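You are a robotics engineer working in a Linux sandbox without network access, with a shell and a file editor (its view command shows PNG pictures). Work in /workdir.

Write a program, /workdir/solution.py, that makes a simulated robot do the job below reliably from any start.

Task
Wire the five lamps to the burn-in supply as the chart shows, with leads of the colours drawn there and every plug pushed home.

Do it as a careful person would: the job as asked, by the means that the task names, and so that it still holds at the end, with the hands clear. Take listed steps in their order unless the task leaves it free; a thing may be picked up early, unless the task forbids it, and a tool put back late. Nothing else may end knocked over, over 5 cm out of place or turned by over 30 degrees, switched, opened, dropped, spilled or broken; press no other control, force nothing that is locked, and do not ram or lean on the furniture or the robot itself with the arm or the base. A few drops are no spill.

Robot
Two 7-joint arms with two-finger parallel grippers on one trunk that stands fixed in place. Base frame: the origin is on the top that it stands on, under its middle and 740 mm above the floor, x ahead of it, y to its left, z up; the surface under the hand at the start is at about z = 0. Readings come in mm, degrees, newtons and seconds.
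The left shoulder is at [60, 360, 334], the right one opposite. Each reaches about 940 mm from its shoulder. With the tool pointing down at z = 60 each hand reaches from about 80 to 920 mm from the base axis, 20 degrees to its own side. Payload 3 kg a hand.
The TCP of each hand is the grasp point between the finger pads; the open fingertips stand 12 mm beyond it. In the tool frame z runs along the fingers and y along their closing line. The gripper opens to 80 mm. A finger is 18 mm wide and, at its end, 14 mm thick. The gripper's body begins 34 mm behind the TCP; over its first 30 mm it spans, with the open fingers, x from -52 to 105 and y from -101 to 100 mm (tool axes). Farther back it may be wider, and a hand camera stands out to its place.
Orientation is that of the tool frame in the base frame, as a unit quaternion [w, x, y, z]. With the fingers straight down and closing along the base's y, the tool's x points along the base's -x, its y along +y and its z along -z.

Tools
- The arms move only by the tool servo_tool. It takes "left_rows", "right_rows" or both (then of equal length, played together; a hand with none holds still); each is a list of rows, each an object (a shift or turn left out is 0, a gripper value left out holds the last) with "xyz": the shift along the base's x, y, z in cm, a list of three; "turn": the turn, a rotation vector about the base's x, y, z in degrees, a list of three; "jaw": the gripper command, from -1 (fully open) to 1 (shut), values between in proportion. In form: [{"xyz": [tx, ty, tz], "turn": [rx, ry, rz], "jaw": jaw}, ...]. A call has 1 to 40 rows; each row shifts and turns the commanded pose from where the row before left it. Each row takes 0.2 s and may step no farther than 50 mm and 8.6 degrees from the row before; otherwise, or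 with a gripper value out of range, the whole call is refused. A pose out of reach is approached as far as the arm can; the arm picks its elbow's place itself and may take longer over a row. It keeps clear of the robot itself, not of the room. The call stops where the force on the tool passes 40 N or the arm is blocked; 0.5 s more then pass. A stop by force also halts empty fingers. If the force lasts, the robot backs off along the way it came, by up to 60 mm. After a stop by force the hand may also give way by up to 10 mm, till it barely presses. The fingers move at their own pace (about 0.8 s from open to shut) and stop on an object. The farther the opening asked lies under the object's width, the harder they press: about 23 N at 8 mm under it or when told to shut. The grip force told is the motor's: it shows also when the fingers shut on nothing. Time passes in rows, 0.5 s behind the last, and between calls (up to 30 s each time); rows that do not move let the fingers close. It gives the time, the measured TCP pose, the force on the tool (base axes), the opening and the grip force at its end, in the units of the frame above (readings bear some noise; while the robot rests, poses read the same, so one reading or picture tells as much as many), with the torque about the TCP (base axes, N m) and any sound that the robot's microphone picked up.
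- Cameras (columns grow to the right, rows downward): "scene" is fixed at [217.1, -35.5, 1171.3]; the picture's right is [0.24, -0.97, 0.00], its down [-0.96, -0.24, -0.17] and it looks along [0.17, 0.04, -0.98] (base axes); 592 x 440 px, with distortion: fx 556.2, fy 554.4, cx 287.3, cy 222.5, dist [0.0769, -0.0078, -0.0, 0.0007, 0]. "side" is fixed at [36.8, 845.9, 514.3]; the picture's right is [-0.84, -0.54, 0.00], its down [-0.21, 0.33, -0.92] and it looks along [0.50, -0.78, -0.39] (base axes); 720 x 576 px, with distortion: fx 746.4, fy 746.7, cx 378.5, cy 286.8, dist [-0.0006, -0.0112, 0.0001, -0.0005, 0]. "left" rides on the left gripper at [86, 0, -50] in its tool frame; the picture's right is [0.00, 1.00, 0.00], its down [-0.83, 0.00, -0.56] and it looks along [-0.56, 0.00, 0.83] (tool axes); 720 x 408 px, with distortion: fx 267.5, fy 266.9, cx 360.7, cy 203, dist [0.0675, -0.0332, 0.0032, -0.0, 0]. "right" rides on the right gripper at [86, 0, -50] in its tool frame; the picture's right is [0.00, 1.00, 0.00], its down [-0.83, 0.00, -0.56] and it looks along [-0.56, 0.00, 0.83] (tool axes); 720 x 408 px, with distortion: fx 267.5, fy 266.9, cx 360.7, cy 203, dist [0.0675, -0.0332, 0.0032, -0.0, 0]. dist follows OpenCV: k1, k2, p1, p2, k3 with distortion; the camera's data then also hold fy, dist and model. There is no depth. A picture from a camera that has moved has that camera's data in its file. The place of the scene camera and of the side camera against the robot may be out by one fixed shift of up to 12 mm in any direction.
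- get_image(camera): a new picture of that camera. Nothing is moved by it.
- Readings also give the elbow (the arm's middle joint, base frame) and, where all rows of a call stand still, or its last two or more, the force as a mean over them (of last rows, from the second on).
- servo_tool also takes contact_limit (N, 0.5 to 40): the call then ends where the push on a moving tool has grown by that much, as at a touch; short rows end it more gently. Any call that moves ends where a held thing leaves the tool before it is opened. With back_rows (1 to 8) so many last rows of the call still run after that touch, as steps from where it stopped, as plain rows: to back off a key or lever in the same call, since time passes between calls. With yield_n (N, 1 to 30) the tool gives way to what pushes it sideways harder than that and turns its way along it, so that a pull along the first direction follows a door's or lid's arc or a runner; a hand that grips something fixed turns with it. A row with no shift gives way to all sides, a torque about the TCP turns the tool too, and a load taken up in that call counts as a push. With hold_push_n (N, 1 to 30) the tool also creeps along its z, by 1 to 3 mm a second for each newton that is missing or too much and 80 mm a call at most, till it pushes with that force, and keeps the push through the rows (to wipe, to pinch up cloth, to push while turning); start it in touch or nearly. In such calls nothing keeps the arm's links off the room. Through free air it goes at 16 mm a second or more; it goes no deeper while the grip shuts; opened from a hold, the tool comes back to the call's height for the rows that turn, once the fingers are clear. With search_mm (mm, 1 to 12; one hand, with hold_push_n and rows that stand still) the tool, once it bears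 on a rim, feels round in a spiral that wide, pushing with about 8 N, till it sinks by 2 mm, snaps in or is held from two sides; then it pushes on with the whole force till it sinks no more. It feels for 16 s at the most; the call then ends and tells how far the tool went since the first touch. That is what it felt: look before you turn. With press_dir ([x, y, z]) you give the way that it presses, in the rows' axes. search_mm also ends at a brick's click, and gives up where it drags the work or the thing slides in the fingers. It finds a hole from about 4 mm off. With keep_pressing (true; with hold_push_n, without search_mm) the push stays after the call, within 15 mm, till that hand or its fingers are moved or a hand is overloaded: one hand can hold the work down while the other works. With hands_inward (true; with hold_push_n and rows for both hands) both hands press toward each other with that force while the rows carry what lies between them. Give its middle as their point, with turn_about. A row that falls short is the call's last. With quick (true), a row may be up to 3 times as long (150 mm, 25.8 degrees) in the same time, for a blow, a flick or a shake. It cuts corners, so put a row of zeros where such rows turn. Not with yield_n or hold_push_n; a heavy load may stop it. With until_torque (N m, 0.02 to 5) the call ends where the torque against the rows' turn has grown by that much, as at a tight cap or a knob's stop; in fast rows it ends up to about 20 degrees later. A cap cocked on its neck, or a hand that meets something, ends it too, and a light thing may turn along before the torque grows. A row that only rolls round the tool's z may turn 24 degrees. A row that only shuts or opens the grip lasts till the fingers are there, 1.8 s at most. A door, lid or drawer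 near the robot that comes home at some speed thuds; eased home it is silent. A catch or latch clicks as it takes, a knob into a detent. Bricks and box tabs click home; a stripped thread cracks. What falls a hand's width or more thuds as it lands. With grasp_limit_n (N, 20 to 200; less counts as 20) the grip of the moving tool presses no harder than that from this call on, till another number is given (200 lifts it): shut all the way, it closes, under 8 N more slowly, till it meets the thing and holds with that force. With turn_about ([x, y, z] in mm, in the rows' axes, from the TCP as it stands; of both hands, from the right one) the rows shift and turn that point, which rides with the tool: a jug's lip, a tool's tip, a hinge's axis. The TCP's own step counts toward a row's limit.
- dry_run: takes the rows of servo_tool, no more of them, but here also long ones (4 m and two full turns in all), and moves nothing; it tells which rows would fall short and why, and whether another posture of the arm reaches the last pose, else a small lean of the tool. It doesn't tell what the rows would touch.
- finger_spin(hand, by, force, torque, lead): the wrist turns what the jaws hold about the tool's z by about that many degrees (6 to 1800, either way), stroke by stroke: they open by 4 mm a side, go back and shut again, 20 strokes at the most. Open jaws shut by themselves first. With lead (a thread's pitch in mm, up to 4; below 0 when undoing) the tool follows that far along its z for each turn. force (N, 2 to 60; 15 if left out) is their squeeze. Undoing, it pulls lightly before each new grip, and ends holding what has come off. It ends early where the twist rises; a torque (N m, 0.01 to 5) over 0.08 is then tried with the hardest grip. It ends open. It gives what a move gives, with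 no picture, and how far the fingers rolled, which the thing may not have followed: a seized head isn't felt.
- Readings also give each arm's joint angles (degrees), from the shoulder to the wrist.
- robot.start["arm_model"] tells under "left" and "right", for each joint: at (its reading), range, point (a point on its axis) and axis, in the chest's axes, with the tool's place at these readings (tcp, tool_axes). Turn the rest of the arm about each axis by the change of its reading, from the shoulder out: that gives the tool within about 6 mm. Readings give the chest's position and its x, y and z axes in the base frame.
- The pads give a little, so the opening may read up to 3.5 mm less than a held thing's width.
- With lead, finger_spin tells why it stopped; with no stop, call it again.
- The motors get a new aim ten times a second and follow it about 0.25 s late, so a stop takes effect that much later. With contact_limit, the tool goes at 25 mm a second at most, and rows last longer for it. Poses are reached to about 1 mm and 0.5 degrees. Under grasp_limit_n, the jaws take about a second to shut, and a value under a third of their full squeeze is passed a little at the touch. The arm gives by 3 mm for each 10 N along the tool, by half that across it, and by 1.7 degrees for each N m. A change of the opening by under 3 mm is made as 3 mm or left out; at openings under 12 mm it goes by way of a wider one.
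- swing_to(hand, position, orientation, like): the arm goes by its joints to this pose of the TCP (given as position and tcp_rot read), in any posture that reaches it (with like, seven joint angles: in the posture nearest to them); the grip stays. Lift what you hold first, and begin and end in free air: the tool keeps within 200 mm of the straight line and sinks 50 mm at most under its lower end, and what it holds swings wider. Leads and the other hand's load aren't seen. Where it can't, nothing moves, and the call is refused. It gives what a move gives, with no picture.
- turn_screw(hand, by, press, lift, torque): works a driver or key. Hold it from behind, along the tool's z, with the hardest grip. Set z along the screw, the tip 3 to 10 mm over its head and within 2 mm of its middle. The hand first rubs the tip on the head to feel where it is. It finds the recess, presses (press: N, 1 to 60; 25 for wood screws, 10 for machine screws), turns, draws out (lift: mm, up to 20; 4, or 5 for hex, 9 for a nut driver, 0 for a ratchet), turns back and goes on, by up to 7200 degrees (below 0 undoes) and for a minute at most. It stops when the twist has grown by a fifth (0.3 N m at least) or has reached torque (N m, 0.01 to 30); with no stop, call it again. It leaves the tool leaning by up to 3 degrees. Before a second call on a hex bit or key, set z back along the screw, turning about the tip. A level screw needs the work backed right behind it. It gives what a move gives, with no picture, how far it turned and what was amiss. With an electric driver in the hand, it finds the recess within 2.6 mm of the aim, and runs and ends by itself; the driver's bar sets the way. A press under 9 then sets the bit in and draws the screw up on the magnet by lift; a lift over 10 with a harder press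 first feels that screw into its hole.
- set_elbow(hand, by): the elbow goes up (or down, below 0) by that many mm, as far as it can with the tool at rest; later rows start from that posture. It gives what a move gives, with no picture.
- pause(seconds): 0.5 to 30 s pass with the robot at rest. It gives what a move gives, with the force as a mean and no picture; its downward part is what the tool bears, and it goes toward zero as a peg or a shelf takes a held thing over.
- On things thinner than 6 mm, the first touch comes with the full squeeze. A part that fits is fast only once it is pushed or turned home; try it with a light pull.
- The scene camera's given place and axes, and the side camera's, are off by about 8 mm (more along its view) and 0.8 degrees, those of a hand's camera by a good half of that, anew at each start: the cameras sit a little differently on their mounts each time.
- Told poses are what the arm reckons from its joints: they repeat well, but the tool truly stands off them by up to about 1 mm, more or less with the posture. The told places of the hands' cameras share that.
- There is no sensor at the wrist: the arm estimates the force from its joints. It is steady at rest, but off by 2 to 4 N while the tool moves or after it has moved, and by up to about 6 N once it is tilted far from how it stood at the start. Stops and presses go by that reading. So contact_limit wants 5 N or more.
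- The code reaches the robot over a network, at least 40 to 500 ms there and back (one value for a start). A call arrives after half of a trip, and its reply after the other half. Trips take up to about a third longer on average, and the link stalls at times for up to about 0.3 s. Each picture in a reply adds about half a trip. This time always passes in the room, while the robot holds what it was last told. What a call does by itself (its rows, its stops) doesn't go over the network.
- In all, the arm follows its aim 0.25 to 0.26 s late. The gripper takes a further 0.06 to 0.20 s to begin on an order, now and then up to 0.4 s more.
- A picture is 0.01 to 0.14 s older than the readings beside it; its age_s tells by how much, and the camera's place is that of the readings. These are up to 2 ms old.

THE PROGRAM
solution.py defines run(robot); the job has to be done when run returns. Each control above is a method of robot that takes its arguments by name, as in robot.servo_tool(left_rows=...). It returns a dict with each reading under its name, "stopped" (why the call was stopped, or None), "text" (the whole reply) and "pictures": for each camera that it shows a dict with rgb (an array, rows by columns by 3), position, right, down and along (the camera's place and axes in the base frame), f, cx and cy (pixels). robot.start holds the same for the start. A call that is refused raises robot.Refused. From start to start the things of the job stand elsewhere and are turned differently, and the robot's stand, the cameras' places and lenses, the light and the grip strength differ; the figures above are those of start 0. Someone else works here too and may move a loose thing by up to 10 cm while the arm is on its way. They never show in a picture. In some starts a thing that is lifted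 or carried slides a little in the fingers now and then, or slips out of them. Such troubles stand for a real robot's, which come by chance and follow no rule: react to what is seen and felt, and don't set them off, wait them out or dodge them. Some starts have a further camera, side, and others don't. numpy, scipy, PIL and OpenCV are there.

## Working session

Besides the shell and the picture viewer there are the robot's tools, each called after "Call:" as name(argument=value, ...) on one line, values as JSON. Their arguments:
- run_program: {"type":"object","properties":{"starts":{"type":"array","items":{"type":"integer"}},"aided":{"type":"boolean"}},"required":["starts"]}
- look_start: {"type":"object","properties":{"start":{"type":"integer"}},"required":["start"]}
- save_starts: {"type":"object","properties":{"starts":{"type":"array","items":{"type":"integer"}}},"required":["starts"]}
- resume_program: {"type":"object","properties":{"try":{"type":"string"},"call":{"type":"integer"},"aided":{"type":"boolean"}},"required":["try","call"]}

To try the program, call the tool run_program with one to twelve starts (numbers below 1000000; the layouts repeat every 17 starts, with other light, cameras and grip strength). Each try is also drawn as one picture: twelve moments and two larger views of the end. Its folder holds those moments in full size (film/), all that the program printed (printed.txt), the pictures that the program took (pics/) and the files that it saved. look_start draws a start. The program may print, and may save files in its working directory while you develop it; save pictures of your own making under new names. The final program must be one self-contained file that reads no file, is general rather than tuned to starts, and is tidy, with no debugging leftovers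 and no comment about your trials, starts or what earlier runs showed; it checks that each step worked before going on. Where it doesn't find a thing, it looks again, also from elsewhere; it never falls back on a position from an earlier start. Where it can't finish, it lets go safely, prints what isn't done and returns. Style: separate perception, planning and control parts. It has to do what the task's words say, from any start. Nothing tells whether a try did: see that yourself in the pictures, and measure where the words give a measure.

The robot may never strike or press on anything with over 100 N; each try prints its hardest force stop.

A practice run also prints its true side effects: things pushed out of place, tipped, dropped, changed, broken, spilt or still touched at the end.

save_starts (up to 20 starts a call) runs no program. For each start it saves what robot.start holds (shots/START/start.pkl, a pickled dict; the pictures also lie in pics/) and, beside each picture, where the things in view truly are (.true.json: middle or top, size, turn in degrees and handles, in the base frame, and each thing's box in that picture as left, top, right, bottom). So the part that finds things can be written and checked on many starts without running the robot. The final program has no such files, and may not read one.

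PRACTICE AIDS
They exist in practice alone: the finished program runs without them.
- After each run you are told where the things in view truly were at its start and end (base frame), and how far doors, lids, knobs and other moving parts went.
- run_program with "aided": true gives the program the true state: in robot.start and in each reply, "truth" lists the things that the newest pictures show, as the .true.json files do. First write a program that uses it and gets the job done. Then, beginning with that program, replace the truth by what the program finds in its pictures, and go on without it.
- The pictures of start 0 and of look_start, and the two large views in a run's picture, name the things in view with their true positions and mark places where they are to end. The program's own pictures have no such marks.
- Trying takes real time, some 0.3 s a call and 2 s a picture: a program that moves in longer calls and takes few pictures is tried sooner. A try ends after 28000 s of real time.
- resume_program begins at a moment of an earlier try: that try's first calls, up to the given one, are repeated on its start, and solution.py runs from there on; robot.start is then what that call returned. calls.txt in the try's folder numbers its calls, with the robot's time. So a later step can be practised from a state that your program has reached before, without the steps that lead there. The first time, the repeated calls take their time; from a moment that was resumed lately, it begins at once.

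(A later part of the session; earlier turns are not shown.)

```bash
cd /workdir; ls; ls runs | tail; wc -l src/*.py dev/debug.py
```

```text
dev
pics
runs
shots
solution.py
src
start0
v
006_start2
006_start3
006_start4
006_start5
006_start8
006_start9
007_start0
008_start15
009_start0
009_start1
  133 src/00_head.py
   66 src/10_view.py
   73 src/11_supply.py
   55 src/12_chart.py
   81 src/13_leads.py
   64 src/14_scene.py
  294 src/20_plan.py
  105 src/30_arms.py
  213 src/40_job.py
   45 dev/debug.py
 1129 total
```

```bash
cd /workdir; cat src/00_head.py src/10_view.py src/11_supply.py
```

```text
"""Wire the five lamps to the burn-in supply as the chart shows."""
from collections import namedtuple
from itertools import product

import cv2
import numpy as np
from scipy.optimize import least_squares, minimize
from scipy.ndimage import map_coordinates
from scipy.spatial import ConvexHull, cKDTree
from scipy.spatial.transform import Rotation

HANDS = ("left", "right")
SIDE = {"left": 1, "right": -1}
COLOURS = ("red", "orange", "green", "blue", "black")
HUES = np.array([0.0, -28.0, -145.0, 103.0])
EDGE_SATURATIONS = (0.55, 0.6, 0.36, 0.63)
UP = np.array([0.0, 0.0, 1.0])
FINGERTIP_FROM_CAMERA = np.array([0.0, 28.0, 94.0])
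FINGERS_DOWN = np.diag([-1.0, 1.0, -1.0])

SOCKET_PITCH = 65.0
SOCKETS = {
    "supply": np.array([[0.0, SOCKET_PITCH * (2 - i), 40.0] for i in range(5)]),
    "lamp": np.array([[80.0, SOCKET_PITCH * (2 - i), 98.0] for i in range(5)]),
}
SOCKET_RADIUS = 7.0
LENS_X, LENS_Z, LENS_RADIUS = 109.0, 132.0, 19.0
CHART_LEAN, CHART_PITCH, CHART_TILES = np.radians(28.0), 66.7, 229.0
CHART_STUBS = {"lamp": 191.0, "supply": 86.0}
PLUG_RADIUS, PLUG_FRONT, PLUG_BACK, PLUG_END, PIN = 7.0, 14.0, 12.0, 24.0, 10.0
CABLE_LENGTH, SHADOW_WIDTH, TRACE_STEP = 400.0, 6.0, 6.0

SHOULDER, WRIST = np.array([60.0, 360.0, 334.0]), 210.0
GRASP_OPENING, GRASP_HEIGHT, GRASP_BEHIND = 28.0, 14.5, 2.0
CLEARANCE, STAND_OFF, WORST_GRASP = 4.0, 26.0, 6.5
HANG_HEIGHT, HANG_BEHIND, TOW_LIFT = 440.0, 55.0, 60.0
LOOK_HEIGHT, TRAVEL_HEIGHT = 110.0, 320.0
PINCH_PITCHES = (0.0, -15.0, 18.0, 32.0)


def turn(axis, degrees):
    c, s = np.cos(np.radians(degrees)), np.sin(np.radians(degrees))
    return np.array([[c, -s, 0], [s, c, 0], [0, 0, 1]] if axis == "z" else [[c, 0, s], [0, 1, 0], [-s, 0, c]])


def heading(yaw):
    return np.array([np.cos(np.radians(yaw)), np.sin(np.radians(yaw)), 0.0])


def bearing(vector):
    return float(np.degrees(np.arctan2(vector[1], vector[0])))


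def wrap(degrees):
    return (degrees + 180.0) % 360.0 - 180.0


class Frame:
    """A frame standing on the table: an origin and a turn about the vertical."""

    def __init__(self, x, y, yaw):
        self.origin, self.yaw = np.array([x, y, 0.0]), yaw
        self.axes = turn("z", yaw)

    def world(self, points):
        return np.asarray(points, float) @ self.axes.T + self.origin

    def local(self, points):
        return (np.asarray(points, float) - self.origin) @ self.axes


class Pose(namedtuple("Pose", "xyz yaw pitch", defaults=(0.0, 0.0))):
    """A hand's pose."""

    @property
    def axes(self):
        return turn("z", self.yaw) @ turn("y", self.pitch) @ FINGERS_DOWN

    def shifted(self, shift):
        return self._replace(xyz=np.asarray(self.xyz, float) + shift)

    def at_height(self, z):
        return self._replace(xyz=np.array([self.xyz[0], self.xyz[1], z]))


def box(low, high):
    return np.array([[x, y, z] for x in (low[0], high[0]) for y in (low[1], high[1]) for z in (low[2], high[2])], float)


class Solid:
    """A convex obstacle."""

    def __init__(self, corners):
        planes = np.unique(ConvexHull(corners).equations.round(5), axis=0).astype(np.float32)
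        self.normals, self.offsets = planes[:, :3], planes[:, 3]

    def clearance(self, points):
        return (np.asarray(points, np.float32) @ self.normals.T + self.offsets).max(axis=-1)

    def hides(self, eye, points, margin):
        """Which of the points lie behind the solid, or in it, as seen from the eye."""
        enter, leave = np.zeros(points.shape[:-1]), np.ones(points.shape[:-1])
        for normal, offset in zip(self.normals, self.offsets - margin):
            near, far = eye @ normal + offset, points @ normal + offset
            crossing = near / np.where(far == near, 1e-9, near - far)
            if near > 0:
                enter = np.maximum(enter, np.where(far < near, crossing, 2.0))
            else:
                leave = np.minimum(leave, np.where(far > near, crossing, 1.0))
        return enter <= leave


def supply_solids(supply):
    parts = [((0, -173, 0), (171, 173, 69)), ((79, -161, 69), (141, 161, 135)),
             ((17, -199, 0), (45, 199, 12)), ((125, -199, 0), (153, 199, 12))]
    return [Solid(supply.world(box(*part))) for part in parts]


def on_chart(along, up):
    """A point of the chart's face, in the chart's frame."""
    along, up = np.broadcast_arrays(along, up)
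    return np.stack([up * np.sin(CHART_LEAN), along, up * np.cos(CHART_LEAN)], -1)


def chart_solid(chart):
    sides = np.array([-178.0, 246.0])
    return Solid(chart.world(np.vstack([on_chart(sides, 0.0), on_chart(sides, 303.0), on_chart(sides, 0.0) + [195, 0, 0]])))


ROBOT_SOLIDS = [Solid(box((-90, -70, 0), (70, 70, 600)))] + [
    Solid(box((-100, 360 * side - 105, 0), (140, 360 * side + 100, 400))) for side in (1, -1)]


class View:
    """A picture with its camera."""

    def __init__(self, picture, mount=np.zeros(6)):
        self.picture = picture
        self.rgb = picture["rgb"]
        told = np.array([picture["right"], picture["down"], picture["along"]], float).T
        self.position = np.asarray(picture["position"], float) + told @ mount[:3]
        self.axes = told @ Rotation.from_rotvec(mount[3:], degrees=True).as_matrix()
        self.focal = np.array([picture["f"], picture.get("fy", picture["f"])], float)
        self.centre = np.array([picture["cx"], picture["cy"]], float)
        self.dist = np.asarray(picture.get("dist", np.zeros(5)), float)
        self.finger_row = self.project(picture["position"] + told @ FINGERTIP_FROM_CAMERA)[1] - 4

    def project(self, points):
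        """Pixels of base-frame points; far outside the picture for points out of view."""
        seen = (np.asarray(points, float) - self.position) @ self.axes
        depth = np.maximum(seen[..., 2], 1e-3)
        x, y = seen[..., 0] / depth, seen[..., 1] / depth
        k1, k2, p1, p2, k3 = self.dist
        r2 = np.minimum(x * x + y * y, 3.0)
        gain = 1 + r2 * (k1 + r2 * (k2 + r2 * k3))
        bent = np.stack([x * gain + 2 * p1 * x * y + p2 * (r2 + 2 * x * x),
                         y * gain + p1 * (r2 + 2 * y * y) + 2 * p2 * x * y], -1)
        bent = np.where((r2 < 3.0)[..., None], bent, 10.0)
        return bent * self.focal + self.centre

    def rays(self, pixels):
        matrix = np.array([[self.focal[0], 0, self.centre[0]], [0, self.focal[1], self.centre[1]], [0, 0, 1]])
        flat = cv2.undistortPointsIter(np.asarray(pixels, float).reshape(-1, 1, 2), matrix, self.dist,
                                       None, None, (3, 40, 1e-8)).reshape(-1, 2)
        rays = np.c_[flat, np.ones(len(flat))] @ self.axes.T
        return rays / np.linalg.norm(rays, axis=1, keepdims=True)

    def shows(self, points, border=3):
        pixels = self.project(points)
        size = np.array(self.rgb.shape[1::-1])
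        return np.all((pixels > border) & (pixels < size - 1 - border), axis=-1)

    def sample(self, points, image=None):
        """Values of the picture, or of an image like it, at a 2-D array of points."""
        image = self.rgb.astype(np.float32) if image is None else image
        pixels = self.project(points).astype(np.float32)
        return cv2.remap(image, pixels[..., 0], pixels[..., 1], cv2.INTER_LINEAR)


def grid(origin, u_axis, v_axis, u_values, v_values):
    """Points of a plane; rows run along u, columns along v."""
    return (np.asarray(origin, float) + np.asarray(u_values)[:, None, None] * u_axis
            + np.asarray(v_values)[None, :, None] * v_axis)


def ring_match(image, step, radius, band):
    """Correlation at each pixel with a disc's rim, bright inside."""
    half = int(np.ceil((radius + band) / step))
    r = np.hypot(*np.mgrid[-half:half + 1, -half:half + 1]) * step
    ring = (np.abs(r - radius) <= band).astype(np.float32)
    ring /= ring.sum()
    shape = np.clip((radius - r) / (0.5 * band) + 0.5, 0, 1)
    shape = (shape - (shape * ring).sum())
    kernel = (shape * ring / np.sqrt((shape ** 2 * ring).sum())).astype(np.float32)
    mean = cv2.filter2D(image, -1, ring)
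    spread = np.sqrt(np.maximum(cv2.filter2D(image * image, -1, ring) - mean * mean, 0) + 9.0)
    return cv2.filter2D(image, -1, kernel) / spread


def find_row(view, height, pitch, matcher):
    """The frame of the best row of five marks at that height, and its score."""
    step = 2.0
    xs, ys = np.arange(200.0, 950.0, step), np.arange(-700.0, 700.0, step)
    match = matcher(view.sample(grid([0, 0, height], heading(0), heading(90), xs, ys)), step)
    best = (None, 0.0)
    for yaw in np.arange(-45.0, 45.1, 1.0):
        moved = [cv2.warpAffine(match, np.array([[1, 0, -d[1]], [0, 1, -d[0]]]), match.shape[::-1])
                 for d in np.arange(-2, 3)[:, None] * pitch * heading(yaw + 90) / step]
        score = 0.7 * np.mean(moved, axis=0) + 0.3 * np.min(moved, axis=0)
        i, j = np.unravel_index(score.argmax(), score.shape)
        if score[i, j] > best[1]:
            best = (Frame(xs[i], ys[j], yaw), score[i, j])
    return best


def find_supply(view):
    """The supply's rough frame from its row of five lenses, or None."""
    def lenses(rgb, step):
        return ring_match(np.ascontiguousarray(rgb[..., 2]), step, LENS_RADIUS + 2, 9.0)

    row, score = find_row(view, LENS_Z, SOCKET_PITCH, lenses)
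    return Frame(*row.world([-LENS_X, 0, 0])[:2], row.yaw) if score > 0.5 else None


def find_socket(view, supply, socket, reach):
    """Where on its face a socket shows, within reach of where it is expected; or None."""
    place = supply.world(socket)
    sight = place - view.position
    if not view.shows(place, 12) or sight @ supply.axes[:, 0] < 0.45 * np.linalg.norm(sight):
        return None
    step, rim = 0.33, 30
    span = np.arange(-int(reach / step) - rim, int(reach / step) + rim + 1) * step
    points = grid(place, supply.axes[:, 1], UP, span, span)
    red = np.ascontiguousarray(view.sample(points)[..., 0])
    match = -ring_match(red, step, SOCKET_RADIUS, 2.4)[rim:-rim, rim:-rim]
    i, j = np.unravel_index(match.argmax(), match.shape)
    if match[i, j] < 0.85 or min(i, j) == 0 or max(i, j) == len(match) - 1:
        return None
    di, dj = ((a - c) / (2 * (a - 2 * b + c)) for a, b, c in (match[i - 1:i + 2, j], match[i, j - 1:j + 2]))
    return points[i + rim, j + rim] + step * (di * supply.axes[:, 1] + dj * UP)


def calibrate(pictures, supply):
    """Fit one hand camera's mount and the supply's frame to the sockets in its pictures."""
    sockets = np.vstack(list(SOCKETS.values()))
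    guess = np.r_[np.zeros(6), supply.origin[:2], supply.yaw]
    for reach in (20.0, 6.0, 3.0):
        mount, supply = guess[:6], Frame(*guess[6:])
        sightings = []
        for picture in pictures:
            view = View(picture, mount)
            found = [(socket, find_socket(view, supply, socket, reach)) for socket in sockets]
            found = [(socket, view.project(place)) for socket, place in found if place is not None]
            if len(found) >= 2:
                sightings.append((picture, *map(np.array, zip(*found))))
        if len(sightings) < 3:
            return None

        def misses(values):
            frame = Frame(*values[6:])
            errors = [(View(picture, values[:6]).project(frame.world(points)) - pixels).ravel()
                      for picture, points, pixels in sightings]
            return np.concatenate(errors + [values[:3] / 20, values[3:6] / 2])

        fit = least_squares(misses, guess, loss="soft_l1", f_scale=0.5)
        guess = fit.x
    errors = np.abs(fit.fun[:-6])
    if len(errors) < 30 or np.median(errors) > 0.8:
        return None
    return guess[:6], Frame(*guess[6:])
```

```bash
cd /workdir; cat src/12_chart.py src/13_leads.py src/14_scene.py
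```

```text
def amber(rgb):
    """How much like the chart's lamp tiles each colour is."""
    r, g, b = np.moveaxis(rgb, -1, 0)
    return np.clip(np.minimum(r - b, 2.5 * (g - b)) / (r + g + b + 30), 0.0, 0.4)


def find_chart(view):
    """The chart's frame, at the foot of its middle column, from its row of lamp tiles; or None."""
    def tiles(rgb, step):
        likeness = amber(rgb)
        return cv2.GaussianBlur(likeness, None, 12 / step) - cv2.GaussianBlur(likeness, None, 35 / step)

    middle = on_chart(0.0, CHART_TILES)
    row, _ = find_row(view, middle[2], CHART_PITCH, tiles)
    if row is None:
        return None
    along, up = np.meshgrid(np.arange(-175.0, 176.0, 2.0), np.arange(-34.0, 35.0, 2.0))
    off_column = np.abs(along - CHART_PITCH * np.clip(np.round(along / CHART_PITCH), -2, 2))
    reach = np.maximum(off_column, np.abs(up))
    likeness = cv2.GaussianBlur(amber(view.rgb.astype(np.float32)), None, 1.5)
    points = on_chart(along, up + CHART_TILES)

    def misfit(values):
        seen = view.sample(Frame(*values).world(points), likeness)
        return seen[reach > 26].mean() - seen[(reach > 15) & (reach < 24)].mean()

    guess = np.r_[row.world(-middle)[:2], row.yaw]
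    fit = minimize(misfit, guess, method="Nelder-Mead",
                   options={"initial_simplex": guess + np.vstack([np.zeros(3), np.diag([8, 8, 3])]), "xatol": 0.1})
    return Frame(*fit.x) if fit.fun < -0.1 else None


def nearest_hue(ratio):
    """The index in COLOURS of the hue of colours given as ratios to their background."""
    hue = np.degrees(np.arctan2(ratio[..., 2] - ratio[..., 1], ratio[..., 0] - ratio[..., 1]))
    return np.abs(wrap(hue[..., None] - HUES)).argmin(axis=-1)


def read_chart(view, chart):
    """For each lead colour, the index of its socket in each row; None unless all ten ends read well."""
    wiring = {colour: {} for colour in COLOURS}
    for row, height in CHART_STUBS.items():
        for index in range(5):
            along, up = np.meshgrid(CHART_PITCH * (2 - index) + np.arange(-16.0, 17.0), height + np.arange(-6.0, 7.0))
            points = chart.world(on_chart(along, up))
            across = np.median(view.sample(points), axis=0)
            ratio = across / np.maximum(np.percentile(across, 75, axis=0), 1)
            ink = ratio[np.convolve(ratio.min(axis=1), np.ones(3), "valid").argmin() + 1]
            if not view.shows(points).all() or ink.min() > 0.6:
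                return None
            grey = np.ptp(ink) < 0.18 * (1 - ink.min())
            wiring["black" if grey else COLOURS[nearest_hue(ink)]][row] = index
    return wiring if all(len(ends) == 2 for ends in wiring.values()) else None


Plug = namedtuple("Plug", "colour xyz yaw score")


def plug_template(sight):
    """Points round a plug, in the level plane of its axis, and weights: positive on its outline's inside."""
    along, across = np.meshgrid(np.arange(-35.5, 26.0), np.arange(-15.5, 16.0))
    points = np.stack([along, across, 0 * along], -1).reshape(-1, 3)
    ray = points[:, None] + np.linspace(-7, 7, 15)[:, None] * sight / sight[2]
    x, r = ray[..., 0], np.hypot(ray[..., 1], ray[..., 2])
    body = np.maximum(r - PLUG_RADIUS, np.maximum(x - PLUG_FRONT, -PLUG_BACK - x))
    tail = np.maximum(r - np.interp(x, [-PLUG_END - 1, -PLUG_END, -PLUG_BACK], [2.0, 2.7, 4.2]), x)
    outside = np.minimum(body, tail).min(axis=1)
    weights = np.clip(-outside, -1, 1)[outside < 4]
    return points[outside < 4], weights / weights[weights > 0].sum()


class TableMap:
    """What one picture shows of the leads, as a top-down map with a layer for each colour."""

    def __init__(self, view, low, high, step, solids, height=PLUG_RADIUS):
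        self.eye, self.low, self.step = view.position, np.asarray(low[:2], float), step
        self.points = grid([0, 0, height], heading(0), heading(90),
                           np.arange(low[0], high[0], step), np.arange(low[1], high[1], step))
        self.seen = view.shows(self.points) & (view.project(self.points)[..., 1] < view.finger_row)
        for solid in solids:
            self.seen[self.seen] = ~solid.hides(view.position, self.points[self.seen], 3.0)
        rgb = view.sample(self.points)
        ratio = rgb / np.maximum(np.median(rgb[self.seen], axis=0), 1) if self.seen.any() else np.ones_like(rgb)
        ratio = cv2.GaussianBlur(ratio, None, 0.6)
        saturation = np.ptp(ratio, axis=-1) / (ratio.mean(axis=-1) + 0.1)
        hue = nearest_hue(ratio)
        self.layers = {colour: np.clip(1.2 * saturation / level - 0.7, 0, 1) * (hue == index) * self.seen
                       for index, (colour, level) in enumerate(zip(COLOURS, EDGE_SATURATIONS))}
        light = ratio.max(axis=-1)
        disc = cv2.getStructuringElement(cv2.MORPH_ELLIPSE, (2 * int(15 / step) + 1,) * 2)
        around = cv2.dilate(np.minimum(light, 1.1) * self.seen, disc)
        around = cv2.erode(np.where(self.seen, around, 9).astype(np.float32), disc)
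        dark = np.clip((0.72 - light / np.maximum(around, 0.15)) / 0.32, 0, 1)
        self.layers["black"] = dark * np.clip(1 - 2 * sum(self.layers.values()), 0, 1) * self.seen
        self.soft = {colour: cv2.GaussianBlur(layer, None, 1.5 / step) for colour, layer in self.layers.items()}

    def values(self, image, points):
        cells = (np.asarray(points)[..., :2] - self.low) / self.step
        return map_coordinates(image, np.moveaxis(cells, -1, 0), order=1)

    def marks(self, colour):
        """The places that show this colour."""
        return self.points[self.layers[colour] > (0.65 if colour == "black" else 0.3)]

    def plugs(self, colour):
        """The plugs of this colour."""
        thick, found = cv2.GaussianBlur(self.layers[colour], None, 4.0 / self.step), []
        for _ in range(6):
            if thick.max() < 0.6:
                break
            place = self.points[np.unravel_index(thick.argmax(), thick.shape)]
            plug = self.fit_plug(colour, place)
            thick[np.linalg.norm(self.points - place, axis=-1) < 12] = 0
            if plug.score > 0.66 and all(np.linalg.norm(plug.xyz - other.xyz) > 10 for other in found):
                found.append(plug)
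                thick[np.linalg.norm(self.points - plug.xyz, axis=-1) < 22] = 0
        return found

    def fit_plug(self, colour, place):
        def misfit(values, template):
            return -self.values(self.layers[colour], Frame(*values).world(template[0])) @ template[1]

        starts = [np.r_[(place + shift * heading(yaw))[:2], yaw] for yaw in range(-180, 180, 15) for shift in (-7, 0, 7)]
        best, fits = min(starts, key=lambda values: misfit(values, PLUG_FROM_ABOVE)), []
        for guess in (best, best + [0, 0, 180]):
            template = plug_template((place - self.eye) @ turn("z", guess[2]))
            simplex = guess + np.vstack([np.zeros(3), np.diag([3, 3, 6])])
            fits.append(minimize(misfit, guess, args=(template,), method="Nelder-Mead",
                                 options={"initial_simplex": simplex, "xatol": 0.1, "fatol": 1e-3}))
        fit = min(fits, key=lambda fit: fit.fun)
        return Plug(colour, np.r_[fit.x[:2], place[2]], wrap(fit.x[2]), -fit.fun)


PLUG_FROM_ABOVE = plug_template(UP)


class Scene:
    """The loose plugs and the cables that some maps show together."""

    def __init__(self, maps):
        self.maps, self.plugs = maps, []
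        for plug in sorted((plug for table in maps for colour in COLOURS for plug in table.plugs(colour)),
                           key=lambda plug: -plug.score):
            if all(other.colour != plug.colour or np.linalg.norm(other.xyz - plug.xyz) > 12 for other in self.plugs):
                self.plugs.append(plug)
        self.marks = {colour: thinned(np.vstack([table.marks(colour) for table in maps])) for colour in COLOURS}
        coloured = cKDTree(np.vstack([self.marks[colour] for colour in COLOURS[:-1]]))
        self.marks["black"] = self.marks["black"][coloured.query(self.marks["black"])[0] > SHADOW_WIDTH]

    def plugs_of(self, colour):
        return [plug for plug in self.plugs if plug.colour == colour][:2]

    def others(self, colour):
        """The marks of all leads but this one."""
        return np.vstack([self.marks[other] for other in COLOURS if other != colour])

    def seen(self, points):
        return np.max([table.values(table.seen.astype(np.float32), points) for table in self.maps], axis=0) > 0.5

    def strength(self, colour, points):
        return np.max([table.values(table.soft[colour], points) for table in self.maps], axis=0)

    def trace(self, colour, start, yaw):
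        """Points along a cable, TRACE_STEP apart, followed straight on through crossings."""
        bends, ahead = np.arange(-36.0, 37.0, 4.0), np.arange(2.0, 25.0, 2.0)
        weights = np.exp(-ahead / 12) / np.exp(-ahead / 12).sum()
        path = [np.asarray(start, float)]
        while len(path) < CABLE_LENGTH / TRACE_STEP:
            ways = np.array([heading(yaw + bend) for bend in bends])
            support = self.strength(colour, path[-1] + ways[:, None] * ahead[:, None]) @ weights
            best = (support * (1 - (bends / 70) ** 2)).argmax()
            if support[best] < 0.1:
                break
            yaw += bends[best]
            path.append(path[-1] + TRACE_STEP * ways[best])

    def cable_of(self, plug):
        return self.trace(plug.colour, plug.xyz - PLUG_END * heading(plug.yaw), plug.yaw + 180)

    def overlaid(self, plug):
        """For how many mm other coloured leads lie on top of a plug and its cable, or these are broken."""
        corners = np.vstack([plug.xyz + 10 * heading(plug.yaw), self.cable_of(plug)[:-1]])
        if len(corners) < 2:
            return 0.0
        path = np.vstack([line(a, b, 1.0)[:-1] for a, b in zip(corners, corners[1:])])
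        table = min(self.maps, key=lambda table: np.linalg.norm((table.eye - path.mean(axis=0))[:2]))
        layers = {colour: table.values(table.layers[colour], path) for colour in COLOURS}
        own = layers.pop(plug.colour)
        return float(((np.max(list(layers.values()), axis=0) > 0.5) & (own < 0.3)).sum())


def thinned(points, cell=2.0):
    return points[np.unique(np.round(points[:, :2] / cell), axis=0, return_index=True)[1]]


def line(start, end, pitch=12.0):
    return np.linspace(start, end, int(np.linalg.norm(end - start) / pitch) + 2)
```

```bash
cd /workdir; cat src/20_plan.py src/30_arms.py
```

```text
Hold = namedtuple("Hold", "colour hand pose opening cost plug")


def lattice(xs, ys, zs):
    return np.array([[x, y, z] for x in xs for y in ys for z in zs], float)


HAND_POINTS = np.vstack([
    lattice((-30, 0, 30), np.linspace(-101, 101, 11), (-34, -70, -135)),
    lattice((-52,), (-40, 0, 40), (-36, -70, -110)),
    lattice((55, 80, 105), (-18, 18), (-34, -70)),
    [70 * heading(yaw) - z * UP for yaw in range(0, 360, 45) for z in (170, 250)]])


def hand_clearance(poses, solids, opening=GRASP_OPENING):
    """For each pose, how far the hand stays from the solids."""
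    half = opening / 2
    shape = np.vstack([HAND_POINTS, lattice((-9, 9), (-half - 14, -half, half, half + 14), (11, -8)),
                       lattice((-11, 11), (-half - 26, half + 26), (-22,))])
    points = np.array([shape @ pose.axes.T + pose.xyz for pose in poses]).reshape(-1, len(shape), 3)
    return np.min([solid.clearance(points).min(axis=1) for solid in solids], axis=0)


def from_shoulder(hand, pose):
    """Range, bearing and height of the wrist from the shoulder."""
    offset = pose.xyz - WRIST * pose.axes[:, 2] - SHOULDER * [1, SIDE[hand], 1]
    return np.hypot(*offset[:2]), bearing(offset), offset[2]


def wound(hand, pose):
    """The same pose, with its yaw counted the way round that this wrist can turn."""
    azimuth = from_shoulder(hand, pose)[1]
    return pose._replace(yaw=azimuth + SIDE[hand] * (wrap(SIDE[hand] * (pose.yaw - azimuth) + 45) - 45))


def reach_margin(hand, pose):
    """Roughly by how many mm a pose, and the way down to it, lie within the arm's range."""
    distance, azimuth, height = from_shoulder(hand, pose)
    twist = SIDE[hand] * (wound(hand, pose).yaw - azimuth)
    folded = np.hypot(max(distance - 88, 0), max(height, 0)) - 192
    stretched = 700 - np.hypot(distance - 88, max(abs(height), 150))
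    across = np.interp(distance, [450, 650], [85, 72]) + SIDE[hand] * azimuth
    return min(folded, distance - 200, stretched, 2 * (twist + 200), 2 * (105 - twist), 8 * across, 4 * (95 - abs(azimuth)))


def arc(hand, start, goal):
    """Poses from start to goal that go round the shoulder and not across it."""
    shoulder = SHOULDER * [1, SIDE[hand], 0]
    first, last = (np.array([np.hypot(*(pose.xyz - shoulder)[:2]), bearing(pose.xyz - shoulder), pose.xyz[2],
                             pose.yaw, pose.pitch]) for pose in (start, goal))
    count = int(max(np.linalg.norm(goal.xyz - start.xyz) / 110, abs(goal.yaw - start.yaw) / 31)) + 1
    return [Pose(shoulder + distance * heading(azimuth) + z * UP, yaw, pitch)
            for distance, azimuth, z, yaw, pitch in np.linspace(first, last, count + 1)[1:]]


def crowding(pose, opening, marks):
    """How many marks lie where the fingers would come down and close."""
    local = Frame(*pose.xyz[:2], pose.yaw).local(marks)
    return int(((np.abs(local[:, 0]) < 13) & (np.abs(local[:, 1]) < opening / 2 + 16)).sum())


def grasp_pose(xyz, yaw):
    return Pose(np.r_[(xyz - GRASP_BEHIND * heading(yaw))[:2], GRASP_HEIGHT], yaw)


def pinch_pose(xyz, yaw, pitch):
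    """The pose in which the fingers' lowest edge stands just over the table at a place."""
    tip = np.array([8.0 * np.sign(pitch), 0.0, 12.0])
    return Pose(np.r_[xyz[:2], 1.0] - Pose(xyz, yaw, pitch).axes @ tip, yaw, pitch)


def outline(plug):
    along = line(plug.xyz - PLUG_BACK * heading(plug.yaw), plug.xyz + 20 * heading(plug.yaw), 3.0)
    return np.vstack([along + side * heading(plug.yaw + 90) for side in (-5, 5)])


def bend_side(scene, plug):
    """1 where the lead bends round to the plug's left, -1 where to its right."""
    local = Frame(*plug.xyz[:2], plug.yaw).local(scene.cable_of(plug))
    steps = np.diff(local[:, :2], axis=0)
    if len(steps) < 40:
        return np.sign(np.median(Frame(*plug.xyz[:2], plug.yaw).local(scene.marks[plug.colour])[:, 1]))
    return -np.sign(np.sum(wrap(np.diff([bearing(step) for step in steps]))[20:45]))


class Planner:
    """Chooses what to take hold of and where to put it."""

    def __init__(self, supplies, chart, wiring):
        self.supplies, self.wiring = supplies, wiring
        self.supply = supplies["left"]
        self.fixed = supply_solids(self.supply) + [chart_solid(chart)] + ROBOT_SOLIDS
        self.plugged = []
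        self.failures = []

    def socket(self, colour, row):
        return SOCKETS[row][self.wiring[colour][row]]

    def solids(self):
        plugs = [self.supply.world(self.socket(*end) + box((-42, -9, -9), (0, 9, 9))) for end in self.plugged]
        return self.fixed + [Solid(corners) for corners in plugs]

    def next_row(self, colour):
        return "lamp" if (colour, "supply") in self.plugged else "supply"

    def wanted(self):
        """The leads to work on now. Supply ends go first, as the lamps' cables would hang in their way."""
        for row in SOCKETS:
            colours = [colour for colour in COLOURS if (colour, row) not in self.plugged]
            if colours:
                return colours
        return []

    def anchor(self, colour):
        """Where the cable leaves the lead's plugged end, or None."""
        for row in SOCKETS:
            if (colour, row) in self.plugged:
                return self.supply.world(self.socket(colour, row) - [PLUG_FRONT + PLUG_END, 0, 0])
        return None

    def seat(self, hand, colour, back=0.0, up=0.0):
        """The hand's pose with the lead's next plug home, or so far back and up from there."""
        offset = [-PLUG_FRONT - GRASP_BEHIND - back, 0, GRASP_HEIGHT - PLUG_RADIUS + up]
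        supply = self.supplies[hand]
        return Pose(supply.world(self.socket(colour, self.next_row(colour)) + offset), supply.yaw)

    def hands_for(self, colour):
        return [hand for hand in HANDS if reach_margin(hand, self.seat(hand, colour, STAND_OFF)) > 0]

    def bad_luck(self, hand, pose):
        """How often a hold like this one has failed."""
        return sum((1.0 if hand == other else 0.5) for other, place in self.failures
                   if np.linalg.norm((place - pose.xyz)[:2]) < 15)

    def ease(self, poses, hands, opening=GRASP_OPENING):
        """For each pose, by roughly how many mm the best of the hands can take it."""
        reach = [max(reach_margin(hand, pose) for hand in hands) for pose in poses]
        return np.minimum(reach, hand_clearance(poses, self.solids(), opening) - CLEARANCE)

    def hold_at(self, scene, colour, hand, pose, opening, axis, plug=None):
        """A hold on what lies along an axis, with its cost; None where the hand has no room or no reach."""
        pose = wound(hand, pose)
        reach = reach_margin(hand, pose)
        bodies = [outline(other) for other in scene.plugs if other is not plug]
        if reach < 0 or any(crowding(pose, opening, body) for body in bodies):
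            return None
        room = hand_clearance([pose], self.solids(), opening)[0] - CLEARANCE
        own = scene.marks[colour]
        own = own[np.abs(axis.local(own)[:, 1]) > 12]
        clutter = crowding(pose, opening, np.vstack([scene.others(colour), own]))
        cost = min(clutter / 5, 3) + 3 * self.bad_luck(hand, pose) + max(0, 1 - reach / 50) + max(0, 0.5 - room / 20)
        return Hold(colour, hand, pose, opening, cost, plug) if room > 0 else None

    def grasp(self, scene, plug, hand):
        """The best hold on a plug, or None. Beside an obstacle, wide-open fingers draw the plug away as they shut."""
        holds = []
        for aside in (0, 8, -8, 16, -16, 25, -25):
            pose = grasp_pose(plug.xyz + aside * heading(plug.yaw + 90), plug.yaw)
            hold = self.hold_at(scene, plug.colour, hand, pose, GRASP_OPENING + 2 * abs(aside), Frame(*plug.xyz[:2], plug.yaw), plug)
            if hold:
                holds.append(hold._replace(cost=hold.cost + abs(aside) / 20 + 4 * (1 - plug.score)))
        return min(holds, key=lambda hold: hold.cost, default=None)

    def pinch(self, scene, colour, hand, near, yaw, pitch):
        """A hold on a lead's cable where it passes nearest to a place; or None."""
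        marks = scene.marks[colour]
        gaps = np.linalg.norm((marks - near)[:, :2], axis=1)
        if not len(marks) or gaps.min() > 25:
            return None
        piece = marks[np.linalg.norm(marks - marks[gaps.argmin()], axis=1) < 12]
        if len(piece) < 8:
            return None
        spread, axes = np.linalg.eigh(np.cov(piece[:, :2].T))
        yaw += wrap(2 * (bearing(axes[:, 1]) - yaw)) / 2
        middle = piece.mean(axis=0)
        hold = self.hold_at(scene, colour, hand, pinch_pose(middle, yaw, pitch), GRASP_OPENING, Frame(*middle[:2], yaw))
        return hold and hold._replace(cost=1.3 * hold.cost + 1 + abs(pitch) / 25 + 4 * max(0, spread[0] / spread[1] - 0.15))

    def grasps(self, scene):
        """Holds on plugs that the same hand can then push home, the best first."""
        wanted, holds = self.wanted(), []
        laid = [colour for colour, _ in self.plugged if colour in wanted]
        for colour in wanted:
            for plug in scene.plugs_of(colour)[:1 if colour in laid else 2]:
                delay = min(scene.overlaid(plug) / 5, 2)
                if colour in laid:
                    delay += 0.7 * laid[::-1].index(colour)
                elif bend_side(scene, plug) * self.socket(colour, "supply")[1] < 0:
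                    delay += 1
                options = [self.grasp(scene, plug, hand) for hand in self.hands_for(colour)]
                holds += [(hold.cost + delay, hold) for hold in options if hold and hold.cost < WORST_GRASP]
        return [hold for _, hold in sorted(holds, key=lambda pair: pair[0])]

    def over_obstacle(self, points, margin):
        return any((solid.clearance(points * [1, 1, 0] + PLUG_RADIUS * UP) < margin).any() for solid in self.fixed)

    def hanging_pose(self, spot):
        """The hand's pose that hangs a lead's free plug over a spot."""
        return Pose(np.r_[spot[:2] + HANG_BEHIND * heading(self.supply.yaw)[:2], HANG_HEIGHT], self.supply.yaw)

    def parking(self, scene, hold):
        """Spots on which to lay the free plug of a lead whose other one goes to the supply, the best first.

        The cable is laid nearly taut, as a slack one curls up and draws the plug back.
        """
        socket = self.socket(hold.colour, "supply") * [0, 1, 0] + PLUG_RADIUS * UP
        tail, front = self.supply.world(socket + [[-38, 0, 0], [-120, 0, 0]])
        marks, side = cKDTree(scene.others(hold.colour)), bend_side(scene, hold.plug)
        plugs = cKDTree(np.array([plug.xyz for plug in scene.plugs if plug.colour != hold.colour]).reshape(-1, 3))
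        ranked = []
        for angle, length in product(np.arange(60.0, 301.0, 5.0), (340.0, 290.0, 240.0)):
            spot = tail + length * heading(self.supply.yaw + angle)
            if reach_margin(hold.hand, self.hanging_pose(spot)) < 0 or self.over_obstacle(line(spot, front), 20):
                continue
            way = heading(bearing(spot - front))
            landings = [grasp_pose(spot - short * way, bearing(way)) for short in (15, 45, 80)]
            ease = np.minimum(self.ease(landings, HANDS), 40)
            room = np.minimum(marks.query([pose.xyz for pose in landings])[0], 60)
            lane = min(plugs.query(line(spot, front))[0].min(), 50)
            natural = side * np.sin(np.radians(angle)) > 0
            ranked.append((2 * ease.mean() + room.mean() + lane + 30 * natural + 0.5 * length, spot))
        return [spot for _, spot in sorted(ranked, key=lambda pair: -pair[0])]

    def carry_way(self, hold, spot):
        """Poses that bring a held plug over its socket, laying the other one on the spot, if any, on the way."""
        hand, over = hold.hand, self.seat(hold.hand, hold.colour, STAND_OFF, 60)
        if spot is None:
            top = hold.pose.at_height(130)
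            return [top, *arc(hand, top, over)]
        top, hanging = hold.pose.at_height(HANG_HEIGHT), self.hanging_pose(spot)
        down = hanging.at_height(HANG_HEIGHT - 80)
        return [top, *arc(hand, top, hanging), down, *arc(hand, down, over)]

    def connections(self, scene):
        """Holds, each with the spot for the lead's other plug or None, the best first."""
        for hold in self.grasps(scene):
            spots = self.parking(scene, hold)[:4] if self.anchor(hold.colour) is None else []
            for spot in spots or [None]:
                if hand_clearance(self.carry_way(hold, spot), self.fixed).min() > 0:
                    yield hold, spot

    def tow_holds(self, scene, colour):
        """Holds by which a lead can be moved, each with the loose plug that it draws along and the cable between."""
        anchor = self.anchor(colour)
        plugs = scene.plugs_of(colour)[:2 if anchor is None else 1]
        found = [(self.grasp(scene, plug, hand), plug, 0.0) for plug in plugs for hand in HANDS]
        places = [(place, plug, PLUG_END + index * TRACE_STEP) for plug in plugs for index, place in enumerate(scene.cable_of(plug))]
        if anchor is not None and not plugs:
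            lost = Plug(colour, self.seat("left", colour).xyz * [1, 1, 0], self.supply.yaw, 0.0)
            cable = scene.trace(colour, anchor * [1, 1, 0], self.supply.yaw + 180)
            places = [(place, lost, CABLE_LENGTH - index * TRACE_STEP) for index, place in enumerate(cable)]
        for place, plug, slack in places[::2]:
            if 45 < slack < 250:
                found += [(self.pinch(scene, colour, hand, place, yaw, pitch), plug, slack)
                          for hand, yaw, pitch in product(HANDS, (0.0, 180.0), PINCH_PITCHES)]
        return [(hold, plug, slack) for hold, plug, slack in found if hold and hold.cost < WORST_GRASP]

    def tow_way(self, hold, goal):
        top = hold.pose.shifted(TOW_LIFT * UP)
        return [top, *arc(hold.hand, top, goal.shifted(TOW_LIFT * UP)), goal.shifted(15 * UP)]

    def tow_goal(self, scene, hold, plug, slack):
        """The pose to which a hold is to be carried so that the plug can then be grasped, and its worth; or None."""
        anchor, start, hand = self.anchor(hold.colour), hold.pose, hold.hand
        marks, ranked = cKDTree(scene.others(hold.colour)), []
        for angle, length in product(range(0, 360, 15), (70, 120, 180, 250, 330)):
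            shift = length * heading(angle)
            goal = start.shifted(shift)
            if (reach_margin(hand, goal) < 10 or abs(wound(hand, goal).yaw - goal.yaw) > 1 or not scene.seen(goal.xyz[None])
                    or self.over_obstacle(line(start.xyz, goal.xyz)[2:], 5)
                    or anchor is not None and np.linalg.norm(goal.xyz - anchor) > CABLE_LENGTH - slack - 50):
                continue
            behind = (plug.xyz - goal.xyz) * [1, 1, 0]
            carried = grasp_pose(plug.xyz + shift, plug.yaw)
            trailed = grasp_pose(goal.xyz + behind * min(1, 0.9 * slack / np.linalg.norm(behind)), bearing(behind))
            landings = [carried] * int(slack < 150) + [trailed] * int(slack > 70)
            ease = self.ease(landings, self.hands_for(hold.colour)).min()
            if ease > -20 and hand_clearance(self.tow_way(hold, goal), self.solids()).min() > 0:
                room = marks.query([pose.xyz for pose in landings])[0].min()
                crossed = (marks.query(line(start.xyz, goal.xyz))[0] < 15).sum()
                ranked.append((2 * min(ease, 45) + min(room, 50) - 3 * crossed - 0.1 * length, goal))
        return max(ranked, key=lambda pair: pair[0], default=None)

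    def tows(self, scene):
        """Holds with the poses to carry them to, the best first."""
        holds = [entry for colour in self.wanted() for entry in self.tow_holds(scene, colour)]
        holds.sort(key=lambda entry: entry[0].cost + entry[2] / 150)
        for first in range(0, min(len(holds), 80), 16):
            ranked = [(self.tow_goal(scene, *entry), entry[0]) for entry in holds[first:first + 16]]
            ranked = [(best[0] - 20 * hold.cost, hold, best[1]) for best, hold in ranked if best]
            for _, hold, goal in sorted(ranked, key=lambda entry: -entry[0]):
                yield hold, goal


class Arms:
    """Moves the hands, keeps their commanded poses and takes their pictures."""

    def __init__(self, robot):
        self.robot = robot
        self.state = robot.start
        self.mounts = {hand: np.zeros(6) for hand in HANDS}
        self.aim, self.aim_axes = {}, {}
        self.sounds = ""
        for hand in HANDS:
            self.adopt(hand)

    def position(self, hand):
        return np.array(self.state[hand + "_position"], float)

    def axes(self, hand):
        w, x, y, z = self.state[hand + "_tcp_rot"]
        return Rotation.from_quat([x, y, z, w]).as_matrix()

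    def opening(self, hand):
        return self.state[hand + "_gripper_width"]

    def adopt(self, hand):
        """Take the measured pose as the commanded one."""
        axes = self.axes(hand)
        yaw, pitch, _ = Rotation.from_matrix(axes @ FINGERS_DOWN).as_euler("ZYX", degrees=True)
        self.aim[hand] = wound(hand, Pose(self.position(hand), yaw, pitch))
        self.aim_axes[hand] = axes

    def note(self, reply):
        self.state = reply
        self.sounds += "".join(line for line in reply["text"].splitlines() if line.startswith("heard"))

    def steps(self, hand, poses, stride, spin=8.0):
        """Rows through the poses, each with the pose at which it ends."""
        start, axes, steps = self.aim[hand], self.aim_axes[hand], []
        for goal in poses:
            shift = np.asarray(goal.xyz, float) - start.xyz
            yaw, pitch = goal.yaw - start.yaw, goal.pitch - start.pitch
            count = int(np.ceil(max(np.linalg.norm(shift) / stride, np.hypot(yaw, pitch) / spin, 1e-6)))
            for part in np.arange(1, count + 1) / count:
                pose = Pose(start.xyz + part * shift, start.yaw + part * yaw, start.pitch + part * pitch)
                rotation = Rotation.from_matrix(pose.axes @ axes.T).as_rotvec(degrees=True)
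                steps.append(({"xyz": (shift / count / 10).tolist(), "turn": rotation.tolist()}, pose))
                axes = pose.axes
            start = goal
        return steps

    def can(self, hand, *poses):
        """Whether the arm could go through the poses from where it is."""
        steps = self.steps(hand, poses, 150.0, 32.0)[:40]
        try:
            return "fall short" not in self.robot.dry_run(**{hand + "_rows": [row for row, _ in steps]})["text"]
        except self.robot.Refused:
            return True

    def move(self, hand, *poses, opening=None, stride=40.0, rest=1, **options):
        """Go through the poses. Tells whether the hand got there without being stopped."""
        steps = self.steps(hand, poses, stride)
        steps += [({"xyz": [0, 0, 0]}, poses[-1] if poses else self.aim[hand])] * rest
        jaw = {} if opening is None else {"jaw": 1 - opening / 40.0}
        for first in range(0, len(steps), 40):
            batch = steps[first:first + 40]
            self.note(self.robot.servo_tool(**{hand + "_rows": [{**row, **jaw} for row, _ in batch]}, **options))
            goal = batch[-1][1]
            if self.state["stopped"] or any(words in self.state["text"] for words in ("out of reach", "is now the measured")):
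                self.adopt(hand)
                return False
            self.aim[hand], self.aim_axes[hand] = goal, goal.axes
        return True

    def way_to(self, hand, goal):
        """Poses that lead up, over everything on the table and down to a goal."""
        start, goal = self.aim[hand], wound(hand, goal)
        start, over = (pose.at_height(max(pose.xyz[2], TRAVEL_HEIGHT)) for pose in (start, goal))
        return [start, *arc(hand, start, over), goal]

    def travel(self, hand, goal, opening=None):
        """Take an empty hand to a pose; from a fresh posture if it falls short."""
        if self.move(hand, *self.way_to(hand, goal), opening=opening):
            return True
        self.park(hand)
        return self.move(hand, *self.way_to(hand, goal), opening=opening)

    def park(self, hand):
        """Swing an arm out to its own side, elbow up."""
        side = SIDE[hand]
        place = Pose(np.array([170.0, 770.0 * side, 560.0]), 30.0 * side)
        if np.linalg.norm(self.aim[hand].xyz - place.xyz) < 10:
            return
        if self.aim[hand].xyz[2] < TRAVEL_HEIGHT + 10:
            self.move(hand, self.aim[hand].at_height(TRAVEL_HEIGHT + 20))
        x, y, z, w = Rotation.from_matrix(place.axes).as_quat()
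        try:
            self.note(self.robot.swing_to(hand=hand, position=place.xyz.tolist(), orientation=[w, x, y, z],
                                          like=[-75, -25, 0, 110, 0, 95, -45]))
            self.adopt(hand)
        except self.robot.Refused:
            self.move(hand, *self.way_to(hand, place))

    def look(self, hand):
        picture = self.robot.get_image(camera=hand)["pictures"][hand]
        return View(picture, self.mounts[hand])
```

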